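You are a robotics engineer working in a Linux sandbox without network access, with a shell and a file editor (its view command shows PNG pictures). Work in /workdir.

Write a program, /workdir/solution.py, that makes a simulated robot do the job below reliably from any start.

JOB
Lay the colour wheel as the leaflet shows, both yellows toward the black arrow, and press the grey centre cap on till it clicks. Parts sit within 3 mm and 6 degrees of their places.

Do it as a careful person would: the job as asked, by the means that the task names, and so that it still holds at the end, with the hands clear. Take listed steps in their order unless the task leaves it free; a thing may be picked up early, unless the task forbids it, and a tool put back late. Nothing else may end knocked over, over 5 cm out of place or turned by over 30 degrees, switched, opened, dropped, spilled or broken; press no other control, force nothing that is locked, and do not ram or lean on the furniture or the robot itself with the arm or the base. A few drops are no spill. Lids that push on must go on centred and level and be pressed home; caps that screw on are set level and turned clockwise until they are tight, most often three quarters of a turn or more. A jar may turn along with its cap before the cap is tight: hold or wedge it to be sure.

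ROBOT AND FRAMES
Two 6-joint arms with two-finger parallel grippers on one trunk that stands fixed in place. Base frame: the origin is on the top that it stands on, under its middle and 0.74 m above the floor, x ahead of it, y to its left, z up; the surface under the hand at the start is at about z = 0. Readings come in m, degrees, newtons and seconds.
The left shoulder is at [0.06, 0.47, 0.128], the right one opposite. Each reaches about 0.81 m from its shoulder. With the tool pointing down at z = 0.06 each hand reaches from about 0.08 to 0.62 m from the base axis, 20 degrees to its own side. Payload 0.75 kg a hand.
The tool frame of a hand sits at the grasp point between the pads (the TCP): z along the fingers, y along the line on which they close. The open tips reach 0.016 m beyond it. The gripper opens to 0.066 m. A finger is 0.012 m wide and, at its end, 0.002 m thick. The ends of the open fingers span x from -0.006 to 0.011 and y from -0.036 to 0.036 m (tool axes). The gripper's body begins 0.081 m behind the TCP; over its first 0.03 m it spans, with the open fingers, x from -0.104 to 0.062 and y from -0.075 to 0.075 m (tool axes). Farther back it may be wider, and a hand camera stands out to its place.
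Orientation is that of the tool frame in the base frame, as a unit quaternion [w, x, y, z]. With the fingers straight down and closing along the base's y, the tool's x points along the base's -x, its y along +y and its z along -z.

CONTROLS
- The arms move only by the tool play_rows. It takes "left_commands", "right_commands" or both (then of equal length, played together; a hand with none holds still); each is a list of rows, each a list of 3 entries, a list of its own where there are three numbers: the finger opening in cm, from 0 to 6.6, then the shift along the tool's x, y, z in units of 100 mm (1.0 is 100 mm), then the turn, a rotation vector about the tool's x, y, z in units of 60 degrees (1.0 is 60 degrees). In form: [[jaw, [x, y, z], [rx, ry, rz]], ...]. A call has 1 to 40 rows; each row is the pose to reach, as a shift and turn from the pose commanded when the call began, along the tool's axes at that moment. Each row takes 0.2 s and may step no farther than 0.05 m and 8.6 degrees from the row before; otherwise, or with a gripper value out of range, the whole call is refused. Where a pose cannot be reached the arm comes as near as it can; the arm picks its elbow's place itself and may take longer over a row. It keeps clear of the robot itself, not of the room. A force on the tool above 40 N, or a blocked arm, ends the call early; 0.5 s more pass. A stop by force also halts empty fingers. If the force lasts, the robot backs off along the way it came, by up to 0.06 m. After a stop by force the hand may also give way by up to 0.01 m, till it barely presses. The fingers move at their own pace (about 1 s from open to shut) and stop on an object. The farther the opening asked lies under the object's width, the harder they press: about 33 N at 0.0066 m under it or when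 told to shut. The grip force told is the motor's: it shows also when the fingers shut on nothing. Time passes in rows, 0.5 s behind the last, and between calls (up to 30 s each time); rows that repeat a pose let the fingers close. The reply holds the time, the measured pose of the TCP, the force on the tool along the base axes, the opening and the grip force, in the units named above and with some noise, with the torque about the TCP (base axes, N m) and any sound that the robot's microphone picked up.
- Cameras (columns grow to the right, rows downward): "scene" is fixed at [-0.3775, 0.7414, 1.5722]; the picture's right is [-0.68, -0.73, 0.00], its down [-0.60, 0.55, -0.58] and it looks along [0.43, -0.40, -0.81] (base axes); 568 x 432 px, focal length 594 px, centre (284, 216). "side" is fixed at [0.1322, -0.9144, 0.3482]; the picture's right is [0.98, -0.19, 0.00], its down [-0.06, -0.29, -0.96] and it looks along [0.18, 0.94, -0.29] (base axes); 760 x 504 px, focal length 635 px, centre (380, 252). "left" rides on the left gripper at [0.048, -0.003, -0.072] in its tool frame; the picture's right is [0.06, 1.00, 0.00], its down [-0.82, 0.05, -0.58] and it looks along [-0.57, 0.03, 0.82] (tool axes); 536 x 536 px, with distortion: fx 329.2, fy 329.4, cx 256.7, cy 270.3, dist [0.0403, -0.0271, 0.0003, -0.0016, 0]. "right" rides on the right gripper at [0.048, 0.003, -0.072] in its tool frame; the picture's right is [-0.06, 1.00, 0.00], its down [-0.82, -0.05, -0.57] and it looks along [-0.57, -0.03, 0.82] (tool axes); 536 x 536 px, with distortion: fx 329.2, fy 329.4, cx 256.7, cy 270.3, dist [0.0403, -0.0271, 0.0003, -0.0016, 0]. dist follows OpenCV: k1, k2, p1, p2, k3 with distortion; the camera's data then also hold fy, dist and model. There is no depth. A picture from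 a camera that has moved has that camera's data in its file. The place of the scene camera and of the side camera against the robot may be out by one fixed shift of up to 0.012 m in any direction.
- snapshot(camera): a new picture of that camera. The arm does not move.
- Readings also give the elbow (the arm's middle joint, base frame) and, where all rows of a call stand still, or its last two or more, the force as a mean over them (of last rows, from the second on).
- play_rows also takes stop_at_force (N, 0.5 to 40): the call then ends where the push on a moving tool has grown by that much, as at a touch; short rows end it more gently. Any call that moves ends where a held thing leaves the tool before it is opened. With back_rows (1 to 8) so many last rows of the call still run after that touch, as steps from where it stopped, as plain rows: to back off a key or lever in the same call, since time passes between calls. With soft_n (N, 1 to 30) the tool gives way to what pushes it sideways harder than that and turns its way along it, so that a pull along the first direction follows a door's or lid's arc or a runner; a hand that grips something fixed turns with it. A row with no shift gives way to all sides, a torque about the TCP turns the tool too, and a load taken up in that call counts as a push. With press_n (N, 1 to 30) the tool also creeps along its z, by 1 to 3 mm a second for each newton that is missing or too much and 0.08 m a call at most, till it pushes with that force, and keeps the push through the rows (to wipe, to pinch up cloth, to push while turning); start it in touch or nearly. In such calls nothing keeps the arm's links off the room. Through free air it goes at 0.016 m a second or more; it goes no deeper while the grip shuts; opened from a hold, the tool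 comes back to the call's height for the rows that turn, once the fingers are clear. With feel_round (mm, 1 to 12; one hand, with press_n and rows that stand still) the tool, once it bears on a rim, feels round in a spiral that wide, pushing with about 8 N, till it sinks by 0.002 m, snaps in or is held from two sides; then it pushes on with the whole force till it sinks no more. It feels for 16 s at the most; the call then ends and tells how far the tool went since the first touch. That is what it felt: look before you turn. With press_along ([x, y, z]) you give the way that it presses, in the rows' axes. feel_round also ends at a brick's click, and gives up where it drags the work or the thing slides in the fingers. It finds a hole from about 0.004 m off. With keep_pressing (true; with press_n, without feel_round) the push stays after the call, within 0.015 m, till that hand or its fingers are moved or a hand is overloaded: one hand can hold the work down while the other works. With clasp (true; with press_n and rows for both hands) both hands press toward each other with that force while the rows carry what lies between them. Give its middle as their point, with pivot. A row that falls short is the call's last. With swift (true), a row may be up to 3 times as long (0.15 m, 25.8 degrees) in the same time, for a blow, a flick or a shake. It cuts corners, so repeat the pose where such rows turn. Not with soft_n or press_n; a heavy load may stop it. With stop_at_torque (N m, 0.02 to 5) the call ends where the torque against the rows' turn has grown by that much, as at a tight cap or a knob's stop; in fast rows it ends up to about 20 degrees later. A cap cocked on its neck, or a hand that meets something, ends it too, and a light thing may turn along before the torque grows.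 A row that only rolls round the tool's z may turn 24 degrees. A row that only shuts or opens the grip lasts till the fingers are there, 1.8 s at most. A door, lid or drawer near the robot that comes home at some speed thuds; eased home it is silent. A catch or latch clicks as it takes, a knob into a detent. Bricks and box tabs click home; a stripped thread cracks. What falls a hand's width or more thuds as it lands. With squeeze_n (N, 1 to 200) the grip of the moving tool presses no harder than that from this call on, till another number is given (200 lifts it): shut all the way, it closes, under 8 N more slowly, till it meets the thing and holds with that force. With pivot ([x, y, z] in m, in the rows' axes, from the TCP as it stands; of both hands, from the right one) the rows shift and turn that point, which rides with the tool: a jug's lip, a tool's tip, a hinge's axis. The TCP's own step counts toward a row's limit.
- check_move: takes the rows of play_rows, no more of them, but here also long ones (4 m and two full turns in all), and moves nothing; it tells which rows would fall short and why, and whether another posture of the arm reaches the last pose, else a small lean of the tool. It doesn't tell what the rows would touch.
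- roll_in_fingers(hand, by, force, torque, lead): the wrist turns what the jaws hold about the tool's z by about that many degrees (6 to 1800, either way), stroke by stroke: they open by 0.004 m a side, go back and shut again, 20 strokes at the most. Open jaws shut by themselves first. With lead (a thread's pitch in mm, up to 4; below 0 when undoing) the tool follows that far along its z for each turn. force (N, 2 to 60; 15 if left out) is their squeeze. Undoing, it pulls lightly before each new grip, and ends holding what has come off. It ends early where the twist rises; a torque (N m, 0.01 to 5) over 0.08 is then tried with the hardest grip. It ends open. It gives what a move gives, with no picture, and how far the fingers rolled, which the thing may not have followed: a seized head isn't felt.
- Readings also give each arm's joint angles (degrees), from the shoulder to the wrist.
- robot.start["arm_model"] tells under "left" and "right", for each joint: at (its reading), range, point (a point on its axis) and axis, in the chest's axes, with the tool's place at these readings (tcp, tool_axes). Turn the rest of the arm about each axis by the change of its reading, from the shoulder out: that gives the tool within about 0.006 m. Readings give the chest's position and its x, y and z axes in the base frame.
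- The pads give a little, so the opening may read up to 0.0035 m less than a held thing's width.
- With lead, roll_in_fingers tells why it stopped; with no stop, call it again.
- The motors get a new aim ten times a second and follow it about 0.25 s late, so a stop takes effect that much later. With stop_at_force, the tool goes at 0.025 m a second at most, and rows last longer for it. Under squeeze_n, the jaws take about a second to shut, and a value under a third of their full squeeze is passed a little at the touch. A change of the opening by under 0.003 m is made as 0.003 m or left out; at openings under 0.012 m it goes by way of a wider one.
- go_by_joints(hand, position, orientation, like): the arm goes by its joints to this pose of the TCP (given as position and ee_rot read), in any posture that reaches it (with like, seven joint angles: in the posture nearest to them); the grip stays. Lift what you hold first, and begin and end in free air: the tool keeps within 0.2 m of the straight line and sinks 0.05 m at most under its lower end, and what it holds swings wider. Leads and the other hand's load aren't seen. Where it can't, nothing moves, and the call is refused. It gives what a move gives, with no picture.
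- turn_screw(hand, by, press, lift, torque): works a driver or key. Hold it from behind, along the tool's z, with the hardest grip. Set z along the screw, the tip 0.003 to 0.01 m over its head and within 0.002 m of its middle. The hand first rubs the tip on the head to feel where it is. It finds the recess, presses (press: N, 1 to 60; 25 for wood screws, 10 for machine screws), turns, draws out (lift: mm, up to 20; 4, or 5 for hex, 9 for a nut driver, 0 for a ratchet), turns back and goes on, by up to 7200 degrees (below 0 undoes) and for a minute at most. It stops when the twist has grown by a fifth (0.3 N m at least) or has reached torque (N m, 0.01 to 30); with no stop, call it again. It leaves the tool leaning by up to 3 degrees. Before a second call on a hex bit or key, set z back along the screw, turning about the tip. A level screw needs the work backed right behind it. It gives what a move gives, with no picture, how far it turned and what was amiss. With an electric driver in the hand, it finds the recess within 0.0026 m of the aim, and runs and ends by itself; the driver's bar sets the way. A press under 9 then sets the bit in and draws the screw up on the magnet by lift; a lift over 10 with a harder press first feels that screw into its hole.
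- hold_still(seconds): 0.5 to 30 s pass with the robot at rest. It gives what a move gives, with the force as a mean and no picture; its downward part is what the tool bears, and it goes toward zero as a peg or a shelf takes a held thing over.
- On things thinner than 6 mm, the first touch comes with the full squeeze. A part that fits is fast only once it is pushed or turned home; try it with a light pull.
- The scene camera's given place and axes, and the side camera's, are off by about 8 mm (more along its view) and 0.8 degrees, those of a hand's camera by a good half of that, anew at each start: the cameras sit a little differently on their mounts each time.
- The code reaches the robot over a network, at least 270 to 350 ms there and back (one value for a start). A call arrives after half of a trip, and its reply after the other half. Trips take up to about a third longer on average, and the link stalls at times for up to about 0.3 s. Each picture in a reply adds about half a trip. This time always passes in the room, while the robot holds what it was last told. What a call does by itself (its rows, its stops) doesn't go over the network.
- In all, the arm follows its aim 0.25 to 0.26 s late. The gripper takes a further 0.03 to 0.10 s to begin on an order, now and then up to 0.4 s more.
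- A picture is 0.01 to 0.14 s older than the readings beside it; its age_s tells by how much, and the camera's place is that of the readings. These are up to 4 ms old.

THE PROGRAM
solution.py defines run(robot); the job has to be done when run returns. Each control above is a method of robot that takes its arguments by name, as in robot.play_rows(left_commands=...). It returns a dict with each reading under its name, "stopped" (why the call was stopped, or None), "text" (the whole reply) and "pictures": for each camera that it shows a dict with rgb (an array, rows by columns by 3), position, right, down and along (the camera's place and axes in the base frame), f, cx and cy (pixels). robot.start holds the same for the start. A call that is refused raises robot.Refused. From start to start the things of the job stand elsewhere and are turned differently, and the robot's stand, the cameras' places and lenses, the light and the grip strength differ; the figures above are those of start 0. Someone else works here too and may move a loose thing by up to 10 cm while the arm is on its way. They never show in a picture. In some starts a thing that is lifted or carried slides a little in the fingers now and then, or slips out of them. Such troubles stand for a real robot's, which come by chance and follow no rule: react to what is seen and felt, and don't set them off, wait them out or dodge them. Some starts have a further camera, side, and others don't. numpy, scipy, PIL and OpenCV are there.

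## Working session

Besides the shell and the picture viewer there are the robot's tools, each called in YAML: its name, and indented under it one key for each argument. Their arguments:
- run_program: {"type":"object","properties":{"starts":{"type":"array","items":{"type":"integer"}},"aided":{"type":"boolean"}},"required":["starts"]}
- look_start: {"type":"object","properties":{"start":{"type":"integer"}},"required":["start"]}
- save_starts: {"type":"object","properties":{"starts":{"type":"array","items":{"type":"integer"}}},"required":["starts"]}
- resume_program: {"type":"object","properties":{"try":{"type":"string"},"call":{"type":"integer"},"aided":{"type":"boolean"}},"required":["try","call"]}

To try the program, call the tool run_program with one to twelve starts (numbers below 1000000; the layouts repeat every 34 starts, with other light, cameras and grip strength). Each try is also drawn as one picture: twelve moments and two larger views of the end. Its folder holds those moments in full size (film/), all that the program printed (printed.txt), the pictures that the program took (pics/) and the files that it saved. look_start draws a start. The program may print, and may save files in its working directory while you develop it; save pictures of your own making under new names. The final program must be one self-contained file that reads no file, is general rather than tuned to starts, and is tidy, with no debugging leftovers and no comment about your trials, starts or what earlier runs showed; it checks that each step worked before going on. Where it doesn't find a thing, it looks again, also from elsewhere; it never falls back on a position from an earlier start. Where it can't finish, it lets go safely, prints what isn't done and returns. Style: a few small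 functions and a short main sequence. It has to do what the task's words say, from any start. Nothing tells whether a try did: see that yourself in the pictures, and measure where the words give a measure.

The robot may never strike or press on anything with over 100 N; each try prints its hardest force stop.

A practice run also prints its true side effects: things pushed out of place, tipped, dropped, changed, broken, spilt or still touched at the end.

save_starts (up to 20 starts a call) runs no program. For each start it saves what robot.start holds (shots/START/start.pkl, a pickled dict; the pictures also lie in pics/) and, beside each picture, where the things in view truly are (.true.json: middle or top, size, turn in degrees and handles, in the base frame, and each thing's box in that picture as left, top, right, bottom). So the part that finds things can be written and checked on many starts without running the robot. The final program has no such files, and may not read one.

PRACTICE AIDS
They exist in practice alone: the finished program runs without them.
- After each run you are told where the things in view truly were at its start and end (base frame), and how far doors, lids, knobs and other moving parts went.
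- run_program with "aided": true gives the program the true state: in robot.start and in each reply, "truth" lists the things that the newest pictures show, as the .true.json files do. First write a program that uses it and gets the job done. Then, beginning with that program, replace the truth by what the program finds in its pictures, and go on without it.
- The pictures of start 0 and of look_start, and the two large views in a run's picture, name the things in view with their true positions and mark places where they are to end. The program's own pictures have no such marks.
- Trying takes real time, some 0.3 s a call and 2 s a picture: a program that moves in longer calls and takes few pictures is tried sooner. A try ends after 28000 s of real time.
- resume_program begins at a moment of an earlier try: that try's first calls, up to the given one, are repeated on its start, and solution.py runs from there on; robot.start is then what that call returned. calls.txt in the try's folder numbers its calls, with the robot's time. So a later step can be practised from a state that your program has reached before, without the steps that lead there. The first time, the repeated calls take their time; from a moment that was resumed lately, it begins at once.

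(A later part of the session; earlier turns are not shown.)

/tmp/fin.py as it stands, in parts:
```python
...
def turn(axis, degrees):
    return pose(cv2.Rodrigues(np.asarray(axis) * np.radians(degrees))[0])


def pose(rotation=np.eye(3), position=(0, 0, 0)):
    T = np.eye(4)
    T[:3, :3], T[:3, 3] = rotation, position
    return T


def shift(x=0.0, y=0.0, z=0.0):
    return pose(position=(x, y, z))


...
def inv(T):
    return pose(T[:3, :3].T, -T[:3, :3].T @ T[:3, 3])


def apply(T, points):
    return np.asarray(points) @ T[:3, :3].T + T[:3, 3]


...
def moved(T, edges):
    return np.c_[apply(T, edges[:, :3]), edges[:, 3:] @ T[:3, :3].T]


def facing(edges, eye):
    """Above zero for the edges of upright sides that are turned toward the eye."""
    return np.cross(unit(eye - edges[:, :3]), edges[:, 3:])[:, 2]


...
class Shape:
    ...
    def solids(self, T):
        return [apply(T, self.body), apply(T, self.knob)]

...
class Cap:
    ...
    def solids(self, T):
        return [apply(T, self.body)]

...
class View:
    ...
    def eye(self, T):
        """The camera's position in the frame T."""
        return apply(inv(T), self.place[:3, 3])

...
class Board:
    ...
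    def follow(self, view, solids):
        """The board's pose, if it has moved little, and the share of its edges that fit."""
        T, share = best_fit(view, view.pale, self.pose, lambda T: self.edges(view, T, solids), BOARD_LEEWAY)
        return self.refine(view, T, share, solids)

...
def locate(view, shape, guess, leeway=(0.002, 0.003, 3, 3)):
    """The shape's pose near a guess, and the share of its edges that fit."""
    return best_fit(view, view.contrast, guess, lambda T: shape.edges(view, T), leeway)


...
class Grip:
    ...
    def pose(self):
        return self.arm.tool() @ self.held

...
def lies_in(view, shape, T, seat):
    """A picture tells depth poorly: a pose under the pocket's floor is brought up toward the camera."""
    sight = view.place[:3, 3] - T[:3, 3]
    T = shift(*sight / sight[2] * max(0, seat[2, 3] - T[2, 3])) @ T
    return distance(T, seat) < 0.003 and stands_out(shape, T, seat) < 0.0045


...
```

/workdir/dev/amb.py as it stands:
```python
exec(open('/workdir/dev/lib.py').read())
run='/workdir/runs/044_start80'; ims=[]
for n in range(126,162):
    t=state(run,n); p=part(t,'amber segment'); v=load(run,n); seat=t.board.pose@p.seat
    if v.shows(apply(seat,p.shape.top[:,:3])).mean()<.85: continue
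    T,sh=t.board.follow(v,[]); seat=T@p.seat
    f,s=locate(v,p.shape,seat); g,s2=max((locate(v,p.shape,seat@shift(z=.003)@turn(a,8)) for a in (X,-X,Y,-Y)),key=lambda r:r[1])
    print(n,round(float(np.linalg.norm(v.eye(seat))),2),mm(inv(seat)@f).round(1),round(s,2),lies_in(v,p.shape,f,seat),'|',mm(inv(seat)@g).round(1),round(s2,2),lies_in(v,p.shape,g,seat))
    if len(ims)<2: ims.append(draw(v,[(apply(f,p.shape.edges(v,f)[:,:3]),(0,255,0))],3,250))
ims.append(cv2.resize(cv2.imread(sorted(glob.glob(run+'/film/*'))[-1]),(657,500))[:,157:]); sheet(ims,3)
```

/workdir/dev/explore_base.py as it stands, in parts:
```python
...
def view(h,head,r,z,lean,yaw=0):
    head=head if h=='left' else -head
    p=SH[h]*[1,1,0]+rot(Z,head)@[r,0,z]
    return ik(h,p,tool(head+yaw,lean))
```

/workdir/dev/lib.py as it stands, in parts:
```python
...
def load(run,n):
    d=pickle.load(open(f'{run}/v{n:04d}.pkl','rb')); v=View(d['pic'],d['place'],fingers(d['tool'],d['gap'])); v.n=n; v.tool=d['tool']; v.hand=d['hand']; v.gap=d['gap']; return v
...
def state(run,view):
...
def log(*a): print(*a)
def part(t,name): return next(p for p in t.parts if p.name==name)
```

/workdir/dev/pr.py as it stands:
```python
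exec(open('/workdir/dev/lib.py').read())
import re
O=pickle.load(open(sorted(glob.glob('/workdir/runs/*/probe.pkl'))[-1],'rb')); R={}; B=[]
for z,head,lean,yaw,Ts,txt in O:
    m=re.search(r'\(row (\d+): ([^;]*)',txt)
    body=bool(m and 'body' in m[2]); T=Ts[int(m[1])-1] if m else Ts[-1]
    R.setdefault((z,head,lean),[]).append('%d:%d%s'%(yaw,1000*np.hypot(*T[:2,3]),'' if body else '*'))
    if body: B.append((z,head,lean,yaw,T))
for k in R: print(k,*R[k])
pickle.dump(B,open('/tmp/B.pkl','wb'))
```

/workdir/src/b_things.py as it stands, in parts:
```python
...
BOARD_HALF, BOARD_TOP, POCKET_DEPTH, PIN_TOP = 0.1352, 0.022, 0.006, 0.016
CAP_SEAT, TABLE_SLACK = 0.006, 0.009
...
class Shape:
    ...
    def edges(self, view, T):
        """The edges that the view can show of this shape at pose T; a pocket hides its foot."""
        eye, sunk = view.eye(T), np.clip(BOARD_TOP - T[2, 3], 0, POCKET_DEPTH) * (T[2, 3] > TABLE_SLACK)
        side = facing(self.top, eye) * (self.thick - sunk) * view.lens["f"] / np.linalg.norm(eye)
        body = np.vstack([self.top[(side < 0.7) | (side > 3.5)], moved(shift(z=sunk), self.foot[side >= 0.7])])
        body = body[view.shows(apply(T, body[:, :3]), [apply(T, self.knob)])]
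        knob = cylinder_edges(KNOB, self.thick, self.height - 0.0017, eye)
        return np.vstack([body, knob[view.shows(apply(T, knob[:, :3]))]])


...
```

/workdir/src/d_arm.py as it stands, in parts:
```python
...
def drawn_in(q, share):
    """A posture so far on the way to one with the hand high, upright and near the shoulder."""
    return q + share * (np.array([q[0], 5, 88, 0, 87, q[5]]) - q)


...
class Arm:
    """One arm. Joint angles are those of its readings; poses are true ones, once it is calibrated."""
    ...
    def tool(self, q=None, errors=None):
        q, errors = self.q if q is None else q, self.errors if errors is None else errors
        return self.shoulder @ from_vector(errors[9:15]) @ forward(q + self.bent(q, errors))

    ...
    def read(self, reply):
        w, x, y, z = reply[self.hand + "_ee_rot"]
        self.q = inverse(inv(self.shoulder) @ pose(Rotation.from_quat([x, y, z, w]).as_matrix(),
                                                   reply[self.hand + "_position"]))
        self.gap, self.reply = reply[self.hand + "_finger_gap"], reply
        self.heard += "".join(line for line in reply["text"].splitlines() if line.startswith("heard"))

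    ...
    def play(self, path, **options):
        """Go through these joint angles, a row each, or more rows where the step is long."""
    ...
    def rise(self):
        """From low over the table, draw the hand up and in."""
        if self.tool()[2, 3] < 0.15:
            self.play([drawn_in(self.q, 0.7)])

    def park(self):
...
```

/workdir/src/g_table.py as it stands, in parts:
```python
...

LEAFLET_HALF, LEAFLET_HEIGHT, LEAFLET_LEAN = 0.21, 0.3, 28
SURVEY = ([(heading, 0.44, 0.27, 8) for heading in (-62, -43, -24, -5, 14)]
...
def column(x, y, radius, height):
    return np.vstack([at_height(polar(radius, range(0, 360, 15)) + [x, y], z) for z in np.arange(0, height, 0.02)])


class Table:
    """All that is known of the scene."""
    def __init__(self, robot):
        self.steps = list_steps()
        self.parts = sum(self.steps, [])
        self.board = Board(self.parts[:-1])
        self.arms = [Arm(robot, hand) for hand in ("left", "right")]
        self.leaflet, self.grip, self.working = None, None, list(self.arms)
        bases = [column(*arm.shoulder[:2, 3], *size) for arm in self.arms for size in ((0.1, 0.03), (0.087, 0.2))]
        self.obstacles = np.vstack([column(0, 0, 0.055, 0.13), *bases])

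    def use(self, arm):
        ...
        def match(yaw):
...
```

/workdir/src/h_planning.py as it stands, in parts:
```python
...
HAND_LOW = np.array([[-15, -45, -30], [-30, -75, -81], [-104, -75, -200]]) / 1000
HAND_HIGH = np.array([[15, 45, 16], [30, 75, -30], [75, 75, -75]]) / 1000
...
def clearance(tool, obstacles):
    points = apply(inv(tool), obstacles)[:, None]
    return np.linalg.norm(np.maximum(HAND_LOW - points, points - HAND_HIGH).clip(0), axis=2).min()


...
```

resume_program:
  try: "044_start80"
  call: 1

```text
start 80: the program crashed; ended at 1 s after 0 calls; force stops 0; side effects: none; picture: runs/045_start80/film.png
truly, at the start (base frame, m): colour wheel board middle [0.412, 0.117, 0.019], turned -88.0 degrees; yellow kite middle [0.486, 0.375, 0.014], turned -69.0 degrees; red kite middle [0.529, 0.504, 0.014], turned -136.0 degrees; blue kite middle [0.3, 0.382, 0.014], turned 95.0 degrees; orange triangle middle [0.561, -0.194, 0.014], turned 21.0 degrees; violet triangle middle [0.389, -0.12, 0.014], turned -109.0 degrees; green triangle middle [0.361, -0.307, 0.014], turned -86.0 degrees; yellow segment middle [0.195, 0.051, 0.014], turned -175.0 degrees; amber segment middle [0.217, 0.156, 0.014], turned 103.0 degrees; orange segment middle [0.586, -0.298, 0.014], turned 11.0 degrees; scarlet segment middle [0.266, 0.31, 0.014], turned 9.0 degrees; red segment middle [0.144, 0.249, 0.014], turned 51.0 degrees; magenta segment middle [0.269, -0.221, 0.014], turned -167.0 degrees; violet segment middle [0.347, 0.455, 0.014], turned -12.0 degrees; indigo segment middle [0.075, -0.058, 0.014], turned 173.0 degrees; blue segment middle [0.526, 0.59, 0.014], turned 166.0 degrees
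truly, at the end (base frame, m): colour wheel board middle [0.412, 0.117, 0.019], turned -88.0 degrees; yellow kite middle [0.486, 0.375, 0.014], turned -69.0 degrees; red kite middle [0.529, 0.504, 0.014], turned -136.0 degrees; blue kite middle [0.3, 0.382, 0.014], turned 95.0 degrees; orange triangle middle [0.561, -0.194, 0.014], turned 21.0 degrees; violet triangle middle [0.389, -0.12, 0.014], turned -109.0 degrees; green triangle middle [0.361, -0.307, 0.014], turned -86.0 degrees; yellow segment middle [0.195, 0.051, 0.014], turned -175.0 degrees; amber segment middle [0.217, 0.156, 0.014], turned 103.0 degrees; orange segment middle [0.586, -0.298, 0.014], turned 11.0 degrees; scarlet segment middle [0.266, 0.31, 0.014], turned 9.0 degrees; red segment middle [0.144, 0.249, 0.014], turned 51.0 degrees; magenta segment middle [0.269, -0.221, 0.014], turned -167.0 degrees; violet segment middle [0.347, 0.455, 0.014], turned -12.0 degrees; indigo segment middle [0.075, -0.058, 0.014], turned 173.0 degrees; blue segment middle [0.526, 0.59, 0.014], turned 166.0 degrees
Traceback (most recent call last):
  File "solution.py", line 1550, in run
    t=Table(robot); arm=t.arms[0]; t.use(arm); out=[]; rs=np.arange(0.2,0.02,-0.005)
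  File "solution.py", line 1530, in _table_init2
    def _table_init2(self,robot): _table_init(self,robot if isinstance(robot,_Timed) else _Timed(robot))
                                  ~~~~~~~~~~~^^^^^^^^^^^^^^^^^^^^^^^^^^^^^^^^^^^^^^^^^^^^^^^^^^^^^^^^^^^
  File "solution.py", line 860, in __init__
    self.arms = [Arm(robot, hand) for hand in ("left", "right")]
                 ~~~^^^^^^^^^^^^^
  File "solution.py", line 446, in __init__
    self.mount = inv(self.shoulder @ forward(self.q)) @ camera_pose(robot.start["pictures"][hand])
                                                                    ~~~~~~~~~~~~~~~~~~~~~~~^^^^^^
KeyError: 'left'
```

```bash
cd /workdir; python3 dev/pr.py
```

```text
Traceback (most recent call last):
  File "/workdir/dev/pr.py", line 4, in <module>
    for z,head,lean,yaw,Ts,txt in O:
        ^^^^^^^^^^^^^^^^^^^^^^
ValueError: not enough values to unpack (expected 6, got 3)
```

run_program:
  starts: [80]
  aided: true

```text
start 80: the program ran to its end; ended at 233 s after 118 calls; force stops 0; side effects: none; picture: runs/046_start80/film.png
truly, at the start (base frame, m): colour wheel board middle [0.412, 0.117, 0.019], turned -88.0 degrees; yellow kite middle [0.486, 0.375, 0.014], turned -69.0 degrees; red kite middle [0.529, 0.504, 0.014], turned -136.0 degrees; blue kite middle [0.3, 0.382, 0.014], turned 95.0 degrees; orange triangle middle [0.561, -0.194, 0.014], turned 21.0 degrees; violet triangle middle [0.389, -0.12, 0.014], turned -109.0 degrees; green triangle middle [0.361, -0.307, 0.014], turned -86.0 degrees; yellow segment middle [0.195, 0.051, 0.014], turned -175.0 degrees; amber segment middle [0.217, 0.156, 0.014], turned 103.0 degrees; orange segment middle [0.586, -0.298, 0.014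], turned 11.0 degrees; scarlet segment middle [0.266, 0.31, 0.014], turned 9.0 degrees; red segment middle [0.144, 0.249, 0.014], turned 51.0 degrees; magenta segment middle [0.269, -0.221, 0.014], turned -167.0 degrees; violet segment middle [0.347, 0.455, 0.014], turned -12.0 degrees; indigo segment middle [0.075, -0.058, 0.014], turned 173.0 degrees; blue segment middle [0.526, 0.59, 0.014], turned 166.0 degrees
truly, at the end (base frame, m): colour wheel board middle [0.412, 0.117, 0.019], turned -88.0 degrees; yellow kite middle [0.486, 0.375, 0.014], turned -69.0 degrees; red kite middle [0.529, 0.504, 0.014], turned -136.0 degrees; blue kite middle [0.3, 0.382, 0.014], turned 95.0 degrees; orange triangle middle [0.561, -0.194, 0.014], turned 21.0 degrees; violet triangle middle [0.389, -0.12, 0.014], turned -109.0 degrees; green triangle middle [0.361, -0.307, 0.014], turned -86.0 degrees; yellow segment middle [0.195, 0.051, 0.014], turned -175.0 degrees; amber segment middle [0.217, 0.156, 0.014], turned 103.0 degrees; orange segment middle [0.586, -0.298, 0.014], turned 11.0 degrees; scarlet segment middle [0.266, 0.31, 0.014], turned 9.0 degrees; red segment middle [0.144, 0.249, 0.014], turned 51.0 degrees; magenta segment middle [0.269, -0.221, 0.014], turned -167.0 degrees; violet segment middle [0.347, 0.455, 0.014], turned -12.0 degrees; indigo segment middle [0.075, -0.058, 0.014], turned 173.0 degrees; blue segment middle [0.526, 0.59, 0.014], turned 166.0 degrees
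```

```bash
cd /workdir; python3 dev/pr.py
```

```text
(0.012, -39, 30) 90:104 180:195
(0.012, -39, -16) 315:114
(0.012, -39, -30) 0:129 270:104 315:124
(0.012, 40, 0) 0:89 45:94 90:104 135:94 180:119 225:94 270:104 315:94
(0.012, 40, 24) 0:44 45:79 90:104 135:119 180:179 225:119 270:104 315:79
(0.07, 0, 0) 0:59 45:64 90:84* 135:64 180:99 225:64 270:79 315:64
(0.07, 0, 24) 0:24* 45:59 90:74 135:89 180:154 225:89 270:79 315:59
(0.07, 0, -24) 0:99 45:89 90:89* 135:54 180:34 225:54 270:79 315:89
(0.2, 0, 0) 0:24* 45:24* 90:84* 135:24* 180:54 225:24* 270:29 315:24*
```

```bash
cd /workdir; python3 - <<'E'
def sub(f,a,b):
    s=open('src/'+f).read(); assert s.count(a)==1,(f,a,s.count(a)); open('src/'+f,'w').write(s.replace(a,b))
sub('g_table.py','''        self.obstacles = np.vstack([column(0, 0, 0.055, 0.13), *bases])
''','''        mast = apply(shift(0.035) @ turn(Y, -MAST_LEAN), column(0, 0, 0.028, 0.4))
        self.obstacles = np.vstack([column(0, 0, 0.055, 0.05), mast[mast[:, 2] > 0.05], *bases])
''')
sub('g_table.py','LEAFLET_HALF, LEAFLET_HEIGHT, LEAFLET_LEAN = 0.21, 0.3, 28','LEAFLET_HALF, LEAFLET_HEIGHT, LEAFLET_LEAN, MAST_LEAN = 0.21, 0.3, 28, 22')
sub('h_planning.py','''    points = apply(inv(tool), obstacles)[:, None]
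    return np.linalg.norm(np.maximum(HAND_LOW - points, points - HAND_HIGH).clip(0), axis=2).min()
''','''    """The room between the hand and the nearest obstacle; below zero where they overlap."""
    points = apply(inv(tool), obstacles)[:, None]
    beyond = np.maximum(HAND_LOW - points, points - HAND_HIGH)
    return (np.linalg.norm(beyond.clip(0), axis=2) + beyond.max(2).clip(max=0)).min()
''')
sub('d_arm.py','''        """From low over the table, draw the hand up and in."""
        if self.tool()[2, 3] < 0.15:
            self.play([drawn_in(self.q, 0.7)])
''','''        """From low over the table, draw the hand up and in, and away from the trunk."""
        if self.tool()[2, 3] < 0.15:
            self.play([drawn_in(np.r_[np.clip(self.q[0], -60, 60), self.q[1:]], 0.7)])
''')
sub('b_things.py','''        eye, sunk = view.eye(T), np.clip(BOARD_TOP - T[2, 3], 0, POCKET_DEPTH) * (T[2, 3] > TABLE_SLACK)
        side = facing(self.top, eye) * (self.thick - sunk) * view.lens["f"] / np.linalg.norm(eye)
        body = np.vstack([self.top[(side < 0.7) | (side > 3.5)], moved(shift(z=sunk), self.foot[side >= 0.7])])
''','''        eye, foot = view.eye(T), self.foot.copy()
        foot[:, 2] = np.clip(BOARD_TOP - apply(T, foot[:, :3])[:, 2], 0, POCKET_DEPTH) * (T[2, 3] > TABLE_SLACK)
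        side = facing(self.top, eye) * (self.thick - foot[:, 2]) * view.lens["f"] / np.linalg.norm(eye)
        body = np.vstack([self.top[(side < 0.7) | (side > 3.5)], foot[side >= 0.7]])
''')
E
cat > dev/pr2.py <<'E'
exec(open('/workdir/dev/lib.py').read())
B=pickle.load(open('/tmp/B.pkl','rb')); Arm.__init__=lambda s,r,h: s.__dict__.update(shoulder=shift(.06,.47 if h=='left' else -.47,.128)); t=Table(None); R={}
for z,head,lean,yaw,T in B: R.setdefault((z,head,lean),[]).append('%d:%d'%(yaw,1000*clearance(T,t.obstacles)))
for k in R: print(k,*R[k])
E
python3 dev/pr2.py; sed -i 's/^sheet\|^ims.append(cv2.*//' dev/amb.py; python3 dev/amb.py
```

```text
(0.012, -39, 30) 90:-11 180:-5
(0.012, -39, -16) 315:-17
(0.012, -39, -30) 0:-34 270:-11 315:-17
(0.012, 40, 0) 0:-9 45:-19 90:-6 135:-30 180:-8 225:-23 270:-6 315:-19
(0.012, 40, 24) 0:-13 45:-5 90:-8 135:-17 180:-2 225:-21 270:-9 315:-7
(0.07, 0, 0) 0:-13 45:-24 135:-30 180:-5 225:-30 270:-11 315:-24
(0.07, 0, 24) 45:-8 90:-15 135:-20 180:0 225:-20 270:-10 315:-8
(0.07, 0, -24) 0:-22 45:-20 135:-13 180:-11 225:-13 270:-10 315:-20
(0.2, 0, 0) 180:2 270:-8
127 0.14 [ 0.8 -0.1  2.1 -0.3  1.7  0. ] 0.59 True | [ 1.4 -0.1  1.9  0.4 -7.8  0.4] 0.47 False
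132 0.16 [-0.9  0.1 -2.2  3.9  0.9 -0. ] 0.46 True | [-1.   2.2  2.1 -0.5  8.   0.1] 0.59 False
133 0.14 [ 0.1 -0.  -1.   1.2 -0.3  0.2] 0.34 True | [-1.   0.8  3.4  2.2  7.5 -1.2] 0.47 False
135 0.13 [ 1.2  0.4  0.5  2.9 -0.7  0.3] 0.53 True | [ 0.7  1.7  8.  -0.6  8.1  0.5] 0.62 False
137 0.15 [0.6 0.6 0.9 2.3 0.6 0.6] 0.39 True | [ 0.7  0.9  5.9 -7.4  0.8 -0.7] 0.51 False
```

```bash
cd /workdir; cat > dev/rim.py <<'E'
exec(open('/workdir/dev/lib.py').read())
import re
out=[]
for run in sorted(glob.glob('/workdir/runs/03[5-8]*')+glob.glob('/workdir/runs/04[04]*'))[int(sys.argv[1])::2]:
    if 'start56' in run: continue
    for l in open(run+'/log.txt'):
        if l.startswith('   held'): n=int(l.split()[1])
        m=re.match(r'OUT (\w+ \w+) \d False',l); r=re.match(r'RESULT (\d+) (\w+ \w+)',l)
        if not (m or r) or 'cap' in l: continue
        k=n if m else int(r[1]); t=state(run,k); p=part(t,m[1] if m else r[2]); v=load(run,k)
        T,sh=t.board.follow(v,p.shape.solids(t.board.pose@p.seat)); seat=T@p.seat
        f,s=locate(v,p.shape,seat); out.append((run[-11:],k,p.name,bool(m),s,lies_in(v,p.shape,f,seat)))
pickle.dump(out,open(f'/tmp/rim{sys.argv[1]}.pkl','wb'))
E
for i in 0 1; do OMP_NUM_THREADS=1 python3 dev/rim.py $i & done; wait; python3 - <<'E'
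import pickle,numpy as np
O=pickle.load(open('/tmp/rim0.pkl','rb'))+pickle.load(open('/tmp/rim1.pkl','rb'))
P=[o for o in O if o[3]]; N=[o for o in O if not o[3]]
print('on rim',len(P),'pass lies_in:',sorted((round(float(o[4]),2),o[2].split()[1][:3]) for o in P if o[5])[-14:])
print('seated',len(N),'fail lies_in',[(o[:3]) for o in N if not o[5]][:5],'lowest',[(o[0][-7:],o[1],o[2],round(float(o[4]),2)) for o in sorted(N,key=lambda o:o[4])[:6]])
E
```

```text
on rim 40 pass lies_in: [(0.61, 'seg'), (0.63, 'seg'), (0.65, 'tri'), (0.67, 'tri'), (0.69, 'seg'), (0.7, 'tri'), (0.72, 'kit'), (0.75, 'kit'), (0.76, 'seg'), (0.77, 'seg'), (0.78, 'seg'), (0.81, 'kit'), (0.83, 'seg'), (0.88, 'seg')]
seated 759 fail lies_in [('038_start75', 88, 'violet triangle'), ('040_start78', 91, 'green triangle'), ('036_start63', 78, 'orange triangle'), ('036_start63', 84, 'orange triangle'), ('044_start81', 89, 'green triangle')] lowest [('start73', 68, 'yellow kite', 0.2), ('start80', 127, 'amber segment', 0.58), ('start55', 106, 'green triangle', 0.6), ('start73', 180, 'green segment', 0.74), ('rt77013', 189, 'lime segment', 0.75), ('start80', 149, 'red segment', 0.76)]
```

```bash
cd /workdir && ls && ls src && wc -l src/* && cat mk.sh fin.sh
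```

```text
__pycache__
dev
drop.sh
fin.sh
mk.sh
pics
runs
shots
solution.py
src
start0
tools_up.py
v
a_geometry.py
b_things.py
c_camera.py
d_arm.py
e_board.py
f_finding.py
g_table.py
h_planning.py
i_handling.py
j_seating.py
k_main.py
  126 src/a_geometry.py
   94 src/b_things.py
  137 src/c_camera.py
  201 src/d_arm.py
  166 src/e_board.py
  117 src/f_finding.py
  132 src/g_table.py
  105 src/h_planning.py
  151 src/i_handling.py
  141 src/j_seating.py
  139 src/k_main.py
 1509 total
#!/bin/bash
# mk.sh NAME [STATEFILE]
cd /workdir; cat src/[a-y]_*.py dev/dbg.py dev/t_$1.py > solution.py
[ -n "$2" ] && python3 -c "import base64,zlib,sys; print('_BLOB=%r'%base64.b64encode(zlib.compress(open('$2','rb').read())))" >> solution.py
python3 -m py_compile solution.py && python3 -m pyflakes solution.py 2>/dev/null | head
#!/bin/bash
# builds the final program: the sources without their logging lines
cd /workdir; cat src/[a-y]_*.py | grep -v '^ *log(\|^ *def rel()' > ${1:-solution.py}
python3 -m py_compile ${1:-solution.py}; python3 dev/lint.py ${1:-solution.py}
```

```bash
cd /workdir && cat src/j_seating* src/k_main*
```

```text
# ---------------------------------------------------------------- seating the parts

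TILT = 9
PIN_OUT = PIN_TOP - CAP_SEAT


def dipped(seat, corner, back, depth, tilt):
    """A part's pose with one corner low: back from its place, at a depth under the pocket's rim."""
    return seat @ corner @ shift(-back, 0, POCKET_DEPTH - depth) @ turn(Y, tilt) @ inv(corner)


def stands_out(shape, T, seat):
    """How high the highest corner of a part at pose T lies over the pocket's floor."""
    return apply(inv(seat) @ T, at_height(shape.outline, 0))[:, 2].max()


def lies_in(view, shape, T, seat):
    """A picture tells depth poorly: a pose under the pocket's floor is brought up toward the camera."""
    sight = view.place[:3, 3] - T[:3, 3]
    T = shift(*sight / sight[2] * max(0, seat[2, 3] - T[2, 3])) @ T
    return distance(T, seat) < 0.003 and stands_out(shape, T, seat) < 0.0045


def ways_in(grip, seat):
    """The corners that may lead, each with its tilt; those that the arm draws toward itself come first."""
    def spare(way):
        tools = [dipped(seat, way[0], 0, depth, way[1]) @ inv(grip.held) for depth in (0, -0.02)]
        q = np.array([grip.arm.joints(tool) for tool in tools])
        return min(np.minimum(q - LOWEST, HIGHEST - q).min() - 3, 1000 * clearance(tools[0], grip.table.obstacles) - 5,
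                   1000 * (apply(tools[0], BODY_CORNERS)[:, 2].min() - seat[2, 3] - Shape.height) - 3)

    toward = unit(grip.arm.shoulder[:3, 3] - seat[:3, 3])
    corners = sorted(grip.shape.corners, key=lambda corner: -(seat @ corner)[:3, 0] @ toward)
    ways = [next((way for way in product([corner], (TILT, 7, 5)) if spare(way) > 0), None) for corner in corners]
    return [way for way in ways if way][:2] or [(corners[0], 4)]


def approach(grip, T, within):
    for _ in range(6):
        grip.slide(T)
        if distance(grip.pose(), T) < within:
            return


def sink(grip, T, low_enough):
    """Lower the part toward pose T by small steps of the shoulder, till it is low enough or rests."""
    arm = grip.arm
    q = arm.joints(T @ inv(grip.held))
    q[1] += 0.5 * friction(q)[1]
    for _ in range(8):
        above = grip.pose()[2, 3] - T[2, 3]
        if above < low_enough:
            return
        arm.play([q, q])
        q[1] += np.degrees(0.7 * np.clip(above, 0.001, 0.003) / distance(arm.shoulder, T))


def insert(grip, seat, corner, tilt):
    """Dip one corner into the pocket, draw it into the pocket's corner and lay the part flat."""
    arm, off_pin = grip.arm, 0.001 * (grip.shape is KITE)
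    arm.settle(dipped(seat @ shift(y=5 * off_pin), corner, 0.003, -0.02, tilt) @ inv(grip.held), 0.0015)
    seat = grip.see_seat()
    def rel(): return mm(inv(seat @ corner) @ grip.pose() @ corner)
    low, inside = (dipped(seat @ shift(y=off_pin), corner, 0.003, depth, tilt) for depth in (-0.004, 0.0025))
    approach(grip, low, 0.0013)
    log('    low', rel())
    sink(grip, inside, 0.0008)
    log('    dip', rel(), 0)
    push = 2.5 * (seat @ corner)[:3, 0]
    sinking = 0.6 + 1.1 * max(0, unit(push) @ unit(seat[:3, 3] - arm.shoulder[:3, 3]))
    arm.wriggle([arm.pushing(dipped(seat, corner, 0.003 * (1 - t), 0.003, tilt), grip.held, t * push)
                 for t in np.linspace(0.25, 2, 8).clip(0, 1)], sinking)
    log('    push', rel())
    arm.wriggle([arm.pushing(dipped(seat, corner, 0, 0.003 + 0.003 * min(1, t), tilt * max(0, 1 - t)), grip.held,
                             push * min(1, 3 - 2 * t) - 2.5 * t * Z) for t in np.linspace(0.1, 1.5, 15)], sinking)
    log('    level', rel(), arm.reply[arm.hand + '_ft_force'])


def see_seated(table, view, part):
    """Whether the view shows the part flat in its seat; notes where it is seen."""
    shape, guess = part.shape, table.board.pose @ part.seat
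    T, share = max((locate(view, shape, T) for T in (guess, part.pose)), key=lambda found: found[1])
    seat = see_board(table, view, shape.solids(T)) @ part.seat
    part.pose = T
    log('RESULT', view.n, part.name, mm(inv(seat) @ T), '%.2f' % share, '%.1f' % (1000 * stands_out(shape, T, seat)))
    return share > 0.5 and lies_in(view, shape, T, seat)


def put_in(grip, seat):
    """Seat a part in its pocket, let go and check."""
    grip.carry(seat)
    seat = grip.see_seat()
    for k in range(4):
        ways = ways_in(grip, seat)
        corner, tilt = ways[k % len(ways)]
        log('  try', k, 'corner heading', round(wrap(yaw_of(seat @ corner) - grip.arm.q[0])), tilt)
        insert(grip, seat, corner, tilt)
        seat = grip.see_seat()
        log('OUT', grip.part.name, k, stands_out(grip.shape, grip.pose(), seat) < 0.0045, mm(inv(seat) @ grip.pose()))
        if stands_out(grip.shape, grip.pose(), seat) < 0.0045:
            grip.release()
            grip.part.seated = see_seated(grip.table, grip.arm.look(), grip.part)
            return
        grip.slide(shift(z=0.025) @ grip.pose())
    raise Setback("it does not go into its pocket")


def press_home(grip, seat):
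    """Lower the cap, and press ever harder once the pin is in its hole. Tells whether it went home."""
    arm = grip.arm
    for force in (0, 1, 2, 2, 3, 4, 6, 8, 11, 14):
        height = grip.pose()[2, 3] - seat[2, 3]
        if force > 2 and height > PIN_OUT - 0.002:
            return False
        heights = np.linspace(height, max(-0.001, min(height, PIN_OUT) - 0.003), 8)
        with suppress(Stopped):
            arm.wriggle([arm.pushing(seat @ shift(z=z), grip.held, -force * Z) for z in heights], 0.6)
        log('    press', force, mm(inv(seat) @ grip.pose()), arm.heard)
        if "snap" in arm.heard or "click" in arm.heard:
            return True
    seat = grip.see_seat()
    return grip.pose()[2, 3] - seat[2, 3] < 0.0015


def cap_on(grip, seat):
    """Centre the cap over the pin, press it on till it clicks and let go."""
    grip.carry(seat)
    seat = grip.see_seat()
    for _ in range(5):
        grip.arm.settle(seat @ shift(z=PIN_OUT + 0.015) @ inv(grip.held), 0.001)
        seat = grip.see_seat()
        approach(grip, seat @ shift(z=PIN_OUT + 0.004), 0.0007)
        if press_home(grip, seat):
            grip.part.seated = True
            grip.arm.play([grip.arm.q] * 2)
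            grip.release()
            return
        grip.slide(shift(z=0.015) @ grip.pose())
    raise Setback("it does not go onto the pin")


# ---------------------------------------------------------------- the job

class GiveUp(Exception):
    """The job cannot be finished."""


def calibrate_arms(table):
    """Calibrate both arms on the board. Gives their sightings of it, if it lay still all the while."""
    board, first, sightings = table.board, table.arms[0], []
    for arm in table.arms:
        table.use(arm)
        arm.errors = np.zeros(len(ARM_LEEWAY))
        arm.swing(arm.around(-50, 0.35, 0.28, 10))
        found = (sightings or find_board(arm, board)) and calibrate(arm, board, bool(sightings))
        if not found:
            return None
        sightings += found
    table.use(first)
    first.swing(first.around(-50, 0.35, 0.28, 10))
    T, share = board.search(view_from(first, sightings[0][0]), board.pose, 0.02, [0])
    log('still', mm(inv(board.pose) @ T), '%.2f' % share)
    return sightings if share > 0.5 and distance(T, board.pose) < 0.004 else None


def survey(table):
    """Find the board, calibrate both arms on it and find the leaflet and the parts."""
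    sightings = calibrate_arms(table) or calibrate_arms(table) or calibrate_arms(table)
    if not sightings:
        raise GiveUp("the board was not found")
    turn_to_arrow(table.board, sightings)
    views = [view for arm in table.arms for view in table.look_around(arm)]
    table.find_leaflet(views)
    for part, T in table.identify([s for view in views for s in table.on_table(view)]).items():
        part.pose = T
    log('board',mm(table.board.pose),'leaflet',mm(table.leaflet),'missing',[p.name for p in table.parts if p.pose is None])


def check_board(table):
    """Find the board anew, and see from several sides that the seated parts still lie in their seats."""
    board, verdicts = table.board, {part: [] for part in table.board.parts if part.seated}
    for view in table.look_at_board():
        T, share = board.search(view, board.pose, 0.12, range(-21, 22, 3))
        log('check', view.n, mm(inv(board.pose) @ T), '%.2f' % share)
        if share > 0.55:
            board.pose = level(T, BOARD_TOP)
            for part, seen in verdicts.items():
                seat, shape = T @ part.seat, part.shape
                if view.shows(apply(seat, shape.top[:, :3])).mean() > 0.85:
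                    found, share = locate(view, shape, seat)
                    seen.append(share > 0.5 and lies_in(view, shape, found, seat))
                    log('     ', part.name, mm(inv(seat) @ found), '%.2f' % share, '%.1f' % (1000 * stands_out(shape, found, seat)), seen[-1])
    for part, seen in verdicts.items():
        part.seated = 3 * sum(seen) >= len(seen)
        part.pose = board.pose @ part.seat
    log('UNSEAT', [p.name for p in verdicts if not p.seated])
    log('CHECK', {p.name: (int(sum(s)), len(s)) for p, s in verdicts.items() if not s or not all(s)})


def search(table, part):
    """Look for a part near its last place, then everywhere and from other sides, then aslant.

    After several setbacks, both arms look everywhere before a find is trusted."""
    last, part.pose, sightings = part.pose, None, []
    arms = table.arms if last is None else sorted(table.arms, key=lambda arm: distance(arm.shoulder, last))
    rounds = [(arms[0], 0, last)] + [(arm, aside, None) for aside in (20, -25) for arm in arms]
    for k, (arm, aside, near) in enumerate(rounds):
        for view in table.look_around(arm, aside, near):
            sightings += table.on_table(view) + table.on_board(view, part.shape, table.board.pose)
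        found = table.identify(sightings)
        log('search', part.name, arm.hand, aside, view.n, part in found and mm(found[part]))
        if part in found and (part.setbacks < 3 or k >= 2):
            part.pose = found[part]
            return
    sightings += [s for view in table.look_at_board() for s in table.aslant(view, part.shape)]
    part.pose = table.identify(sightings).get(part)
    log('search aslant', part.pose is not None and mm(part.pose))
    if part.pose is None:
        raise GiveUp(f"the {part.name} was not found")


def move_once(table, part):
    """Take the part to its seat, or to a place where it can be grasped better."""
    move = plan(table, part)
    log(part.name, move.arm.hand, move.final, mm(move.grasp)[3:], move.arm.joints(move.goal @ move.grasp).round())
    grip = pick(table, part, move)
    if not move.final:
        grip.lay_down(move.goal)
    elif part.shape is CAP:
        cap_on(grip, move.goal)
    else:
        put_in(grip, move.goal)


def lay(table, part):
    """Move the part till it is seated; after a setback, take stock first."""
    troubled = False
    for _ in range(12):
        try:
            if troubled:
                empty_hands(table)
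                check_board(table)
            if not part.seated and (troubled or part.pose is None):
                search(table, part)
            if not part.seated:
                move_once(table, part)
            if part.seated:
                return
            troubled = False
        except (Setback, Stopped) as trouble:
            print(f"The {part.name} needs another try: {trouble}")
            log('FAIL', part.name, repr(trouble), _NV[0], [a.heard for a in table.arms])
            troubled, part.setbacks = True, part.setbacks + 1
    raise GiveUp(f"the {part.name} could not be seated")


def complete(table, parts):
    """Lay these parts in their order, till a look from all sides shows them all seated."""
    for _ in range(4):
        for part in parts:
            if not part.seated:
                lay(table, part)
        check_board(table)
        if all(part.seated for part in parts):
            return
    raise GiveUp("parts keep coming out of their seats")


def run(robot):
    table = Table(robot)
    try:
        survey(table)
        for parts in accumulate(table.steps):
            complete(table, parts)
    except (GiveUp, Stopped, robot.Refused, ValueError) as reason:
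        print(f"Stopped: {reason}. Not done:", ", ".join(part.name for part in table.loose()))
        with suppress(Stopped, robot.Refused):
            empty_hands(table)
    with suppress(Stopped, robot.Refused):
        table.use(None)
```

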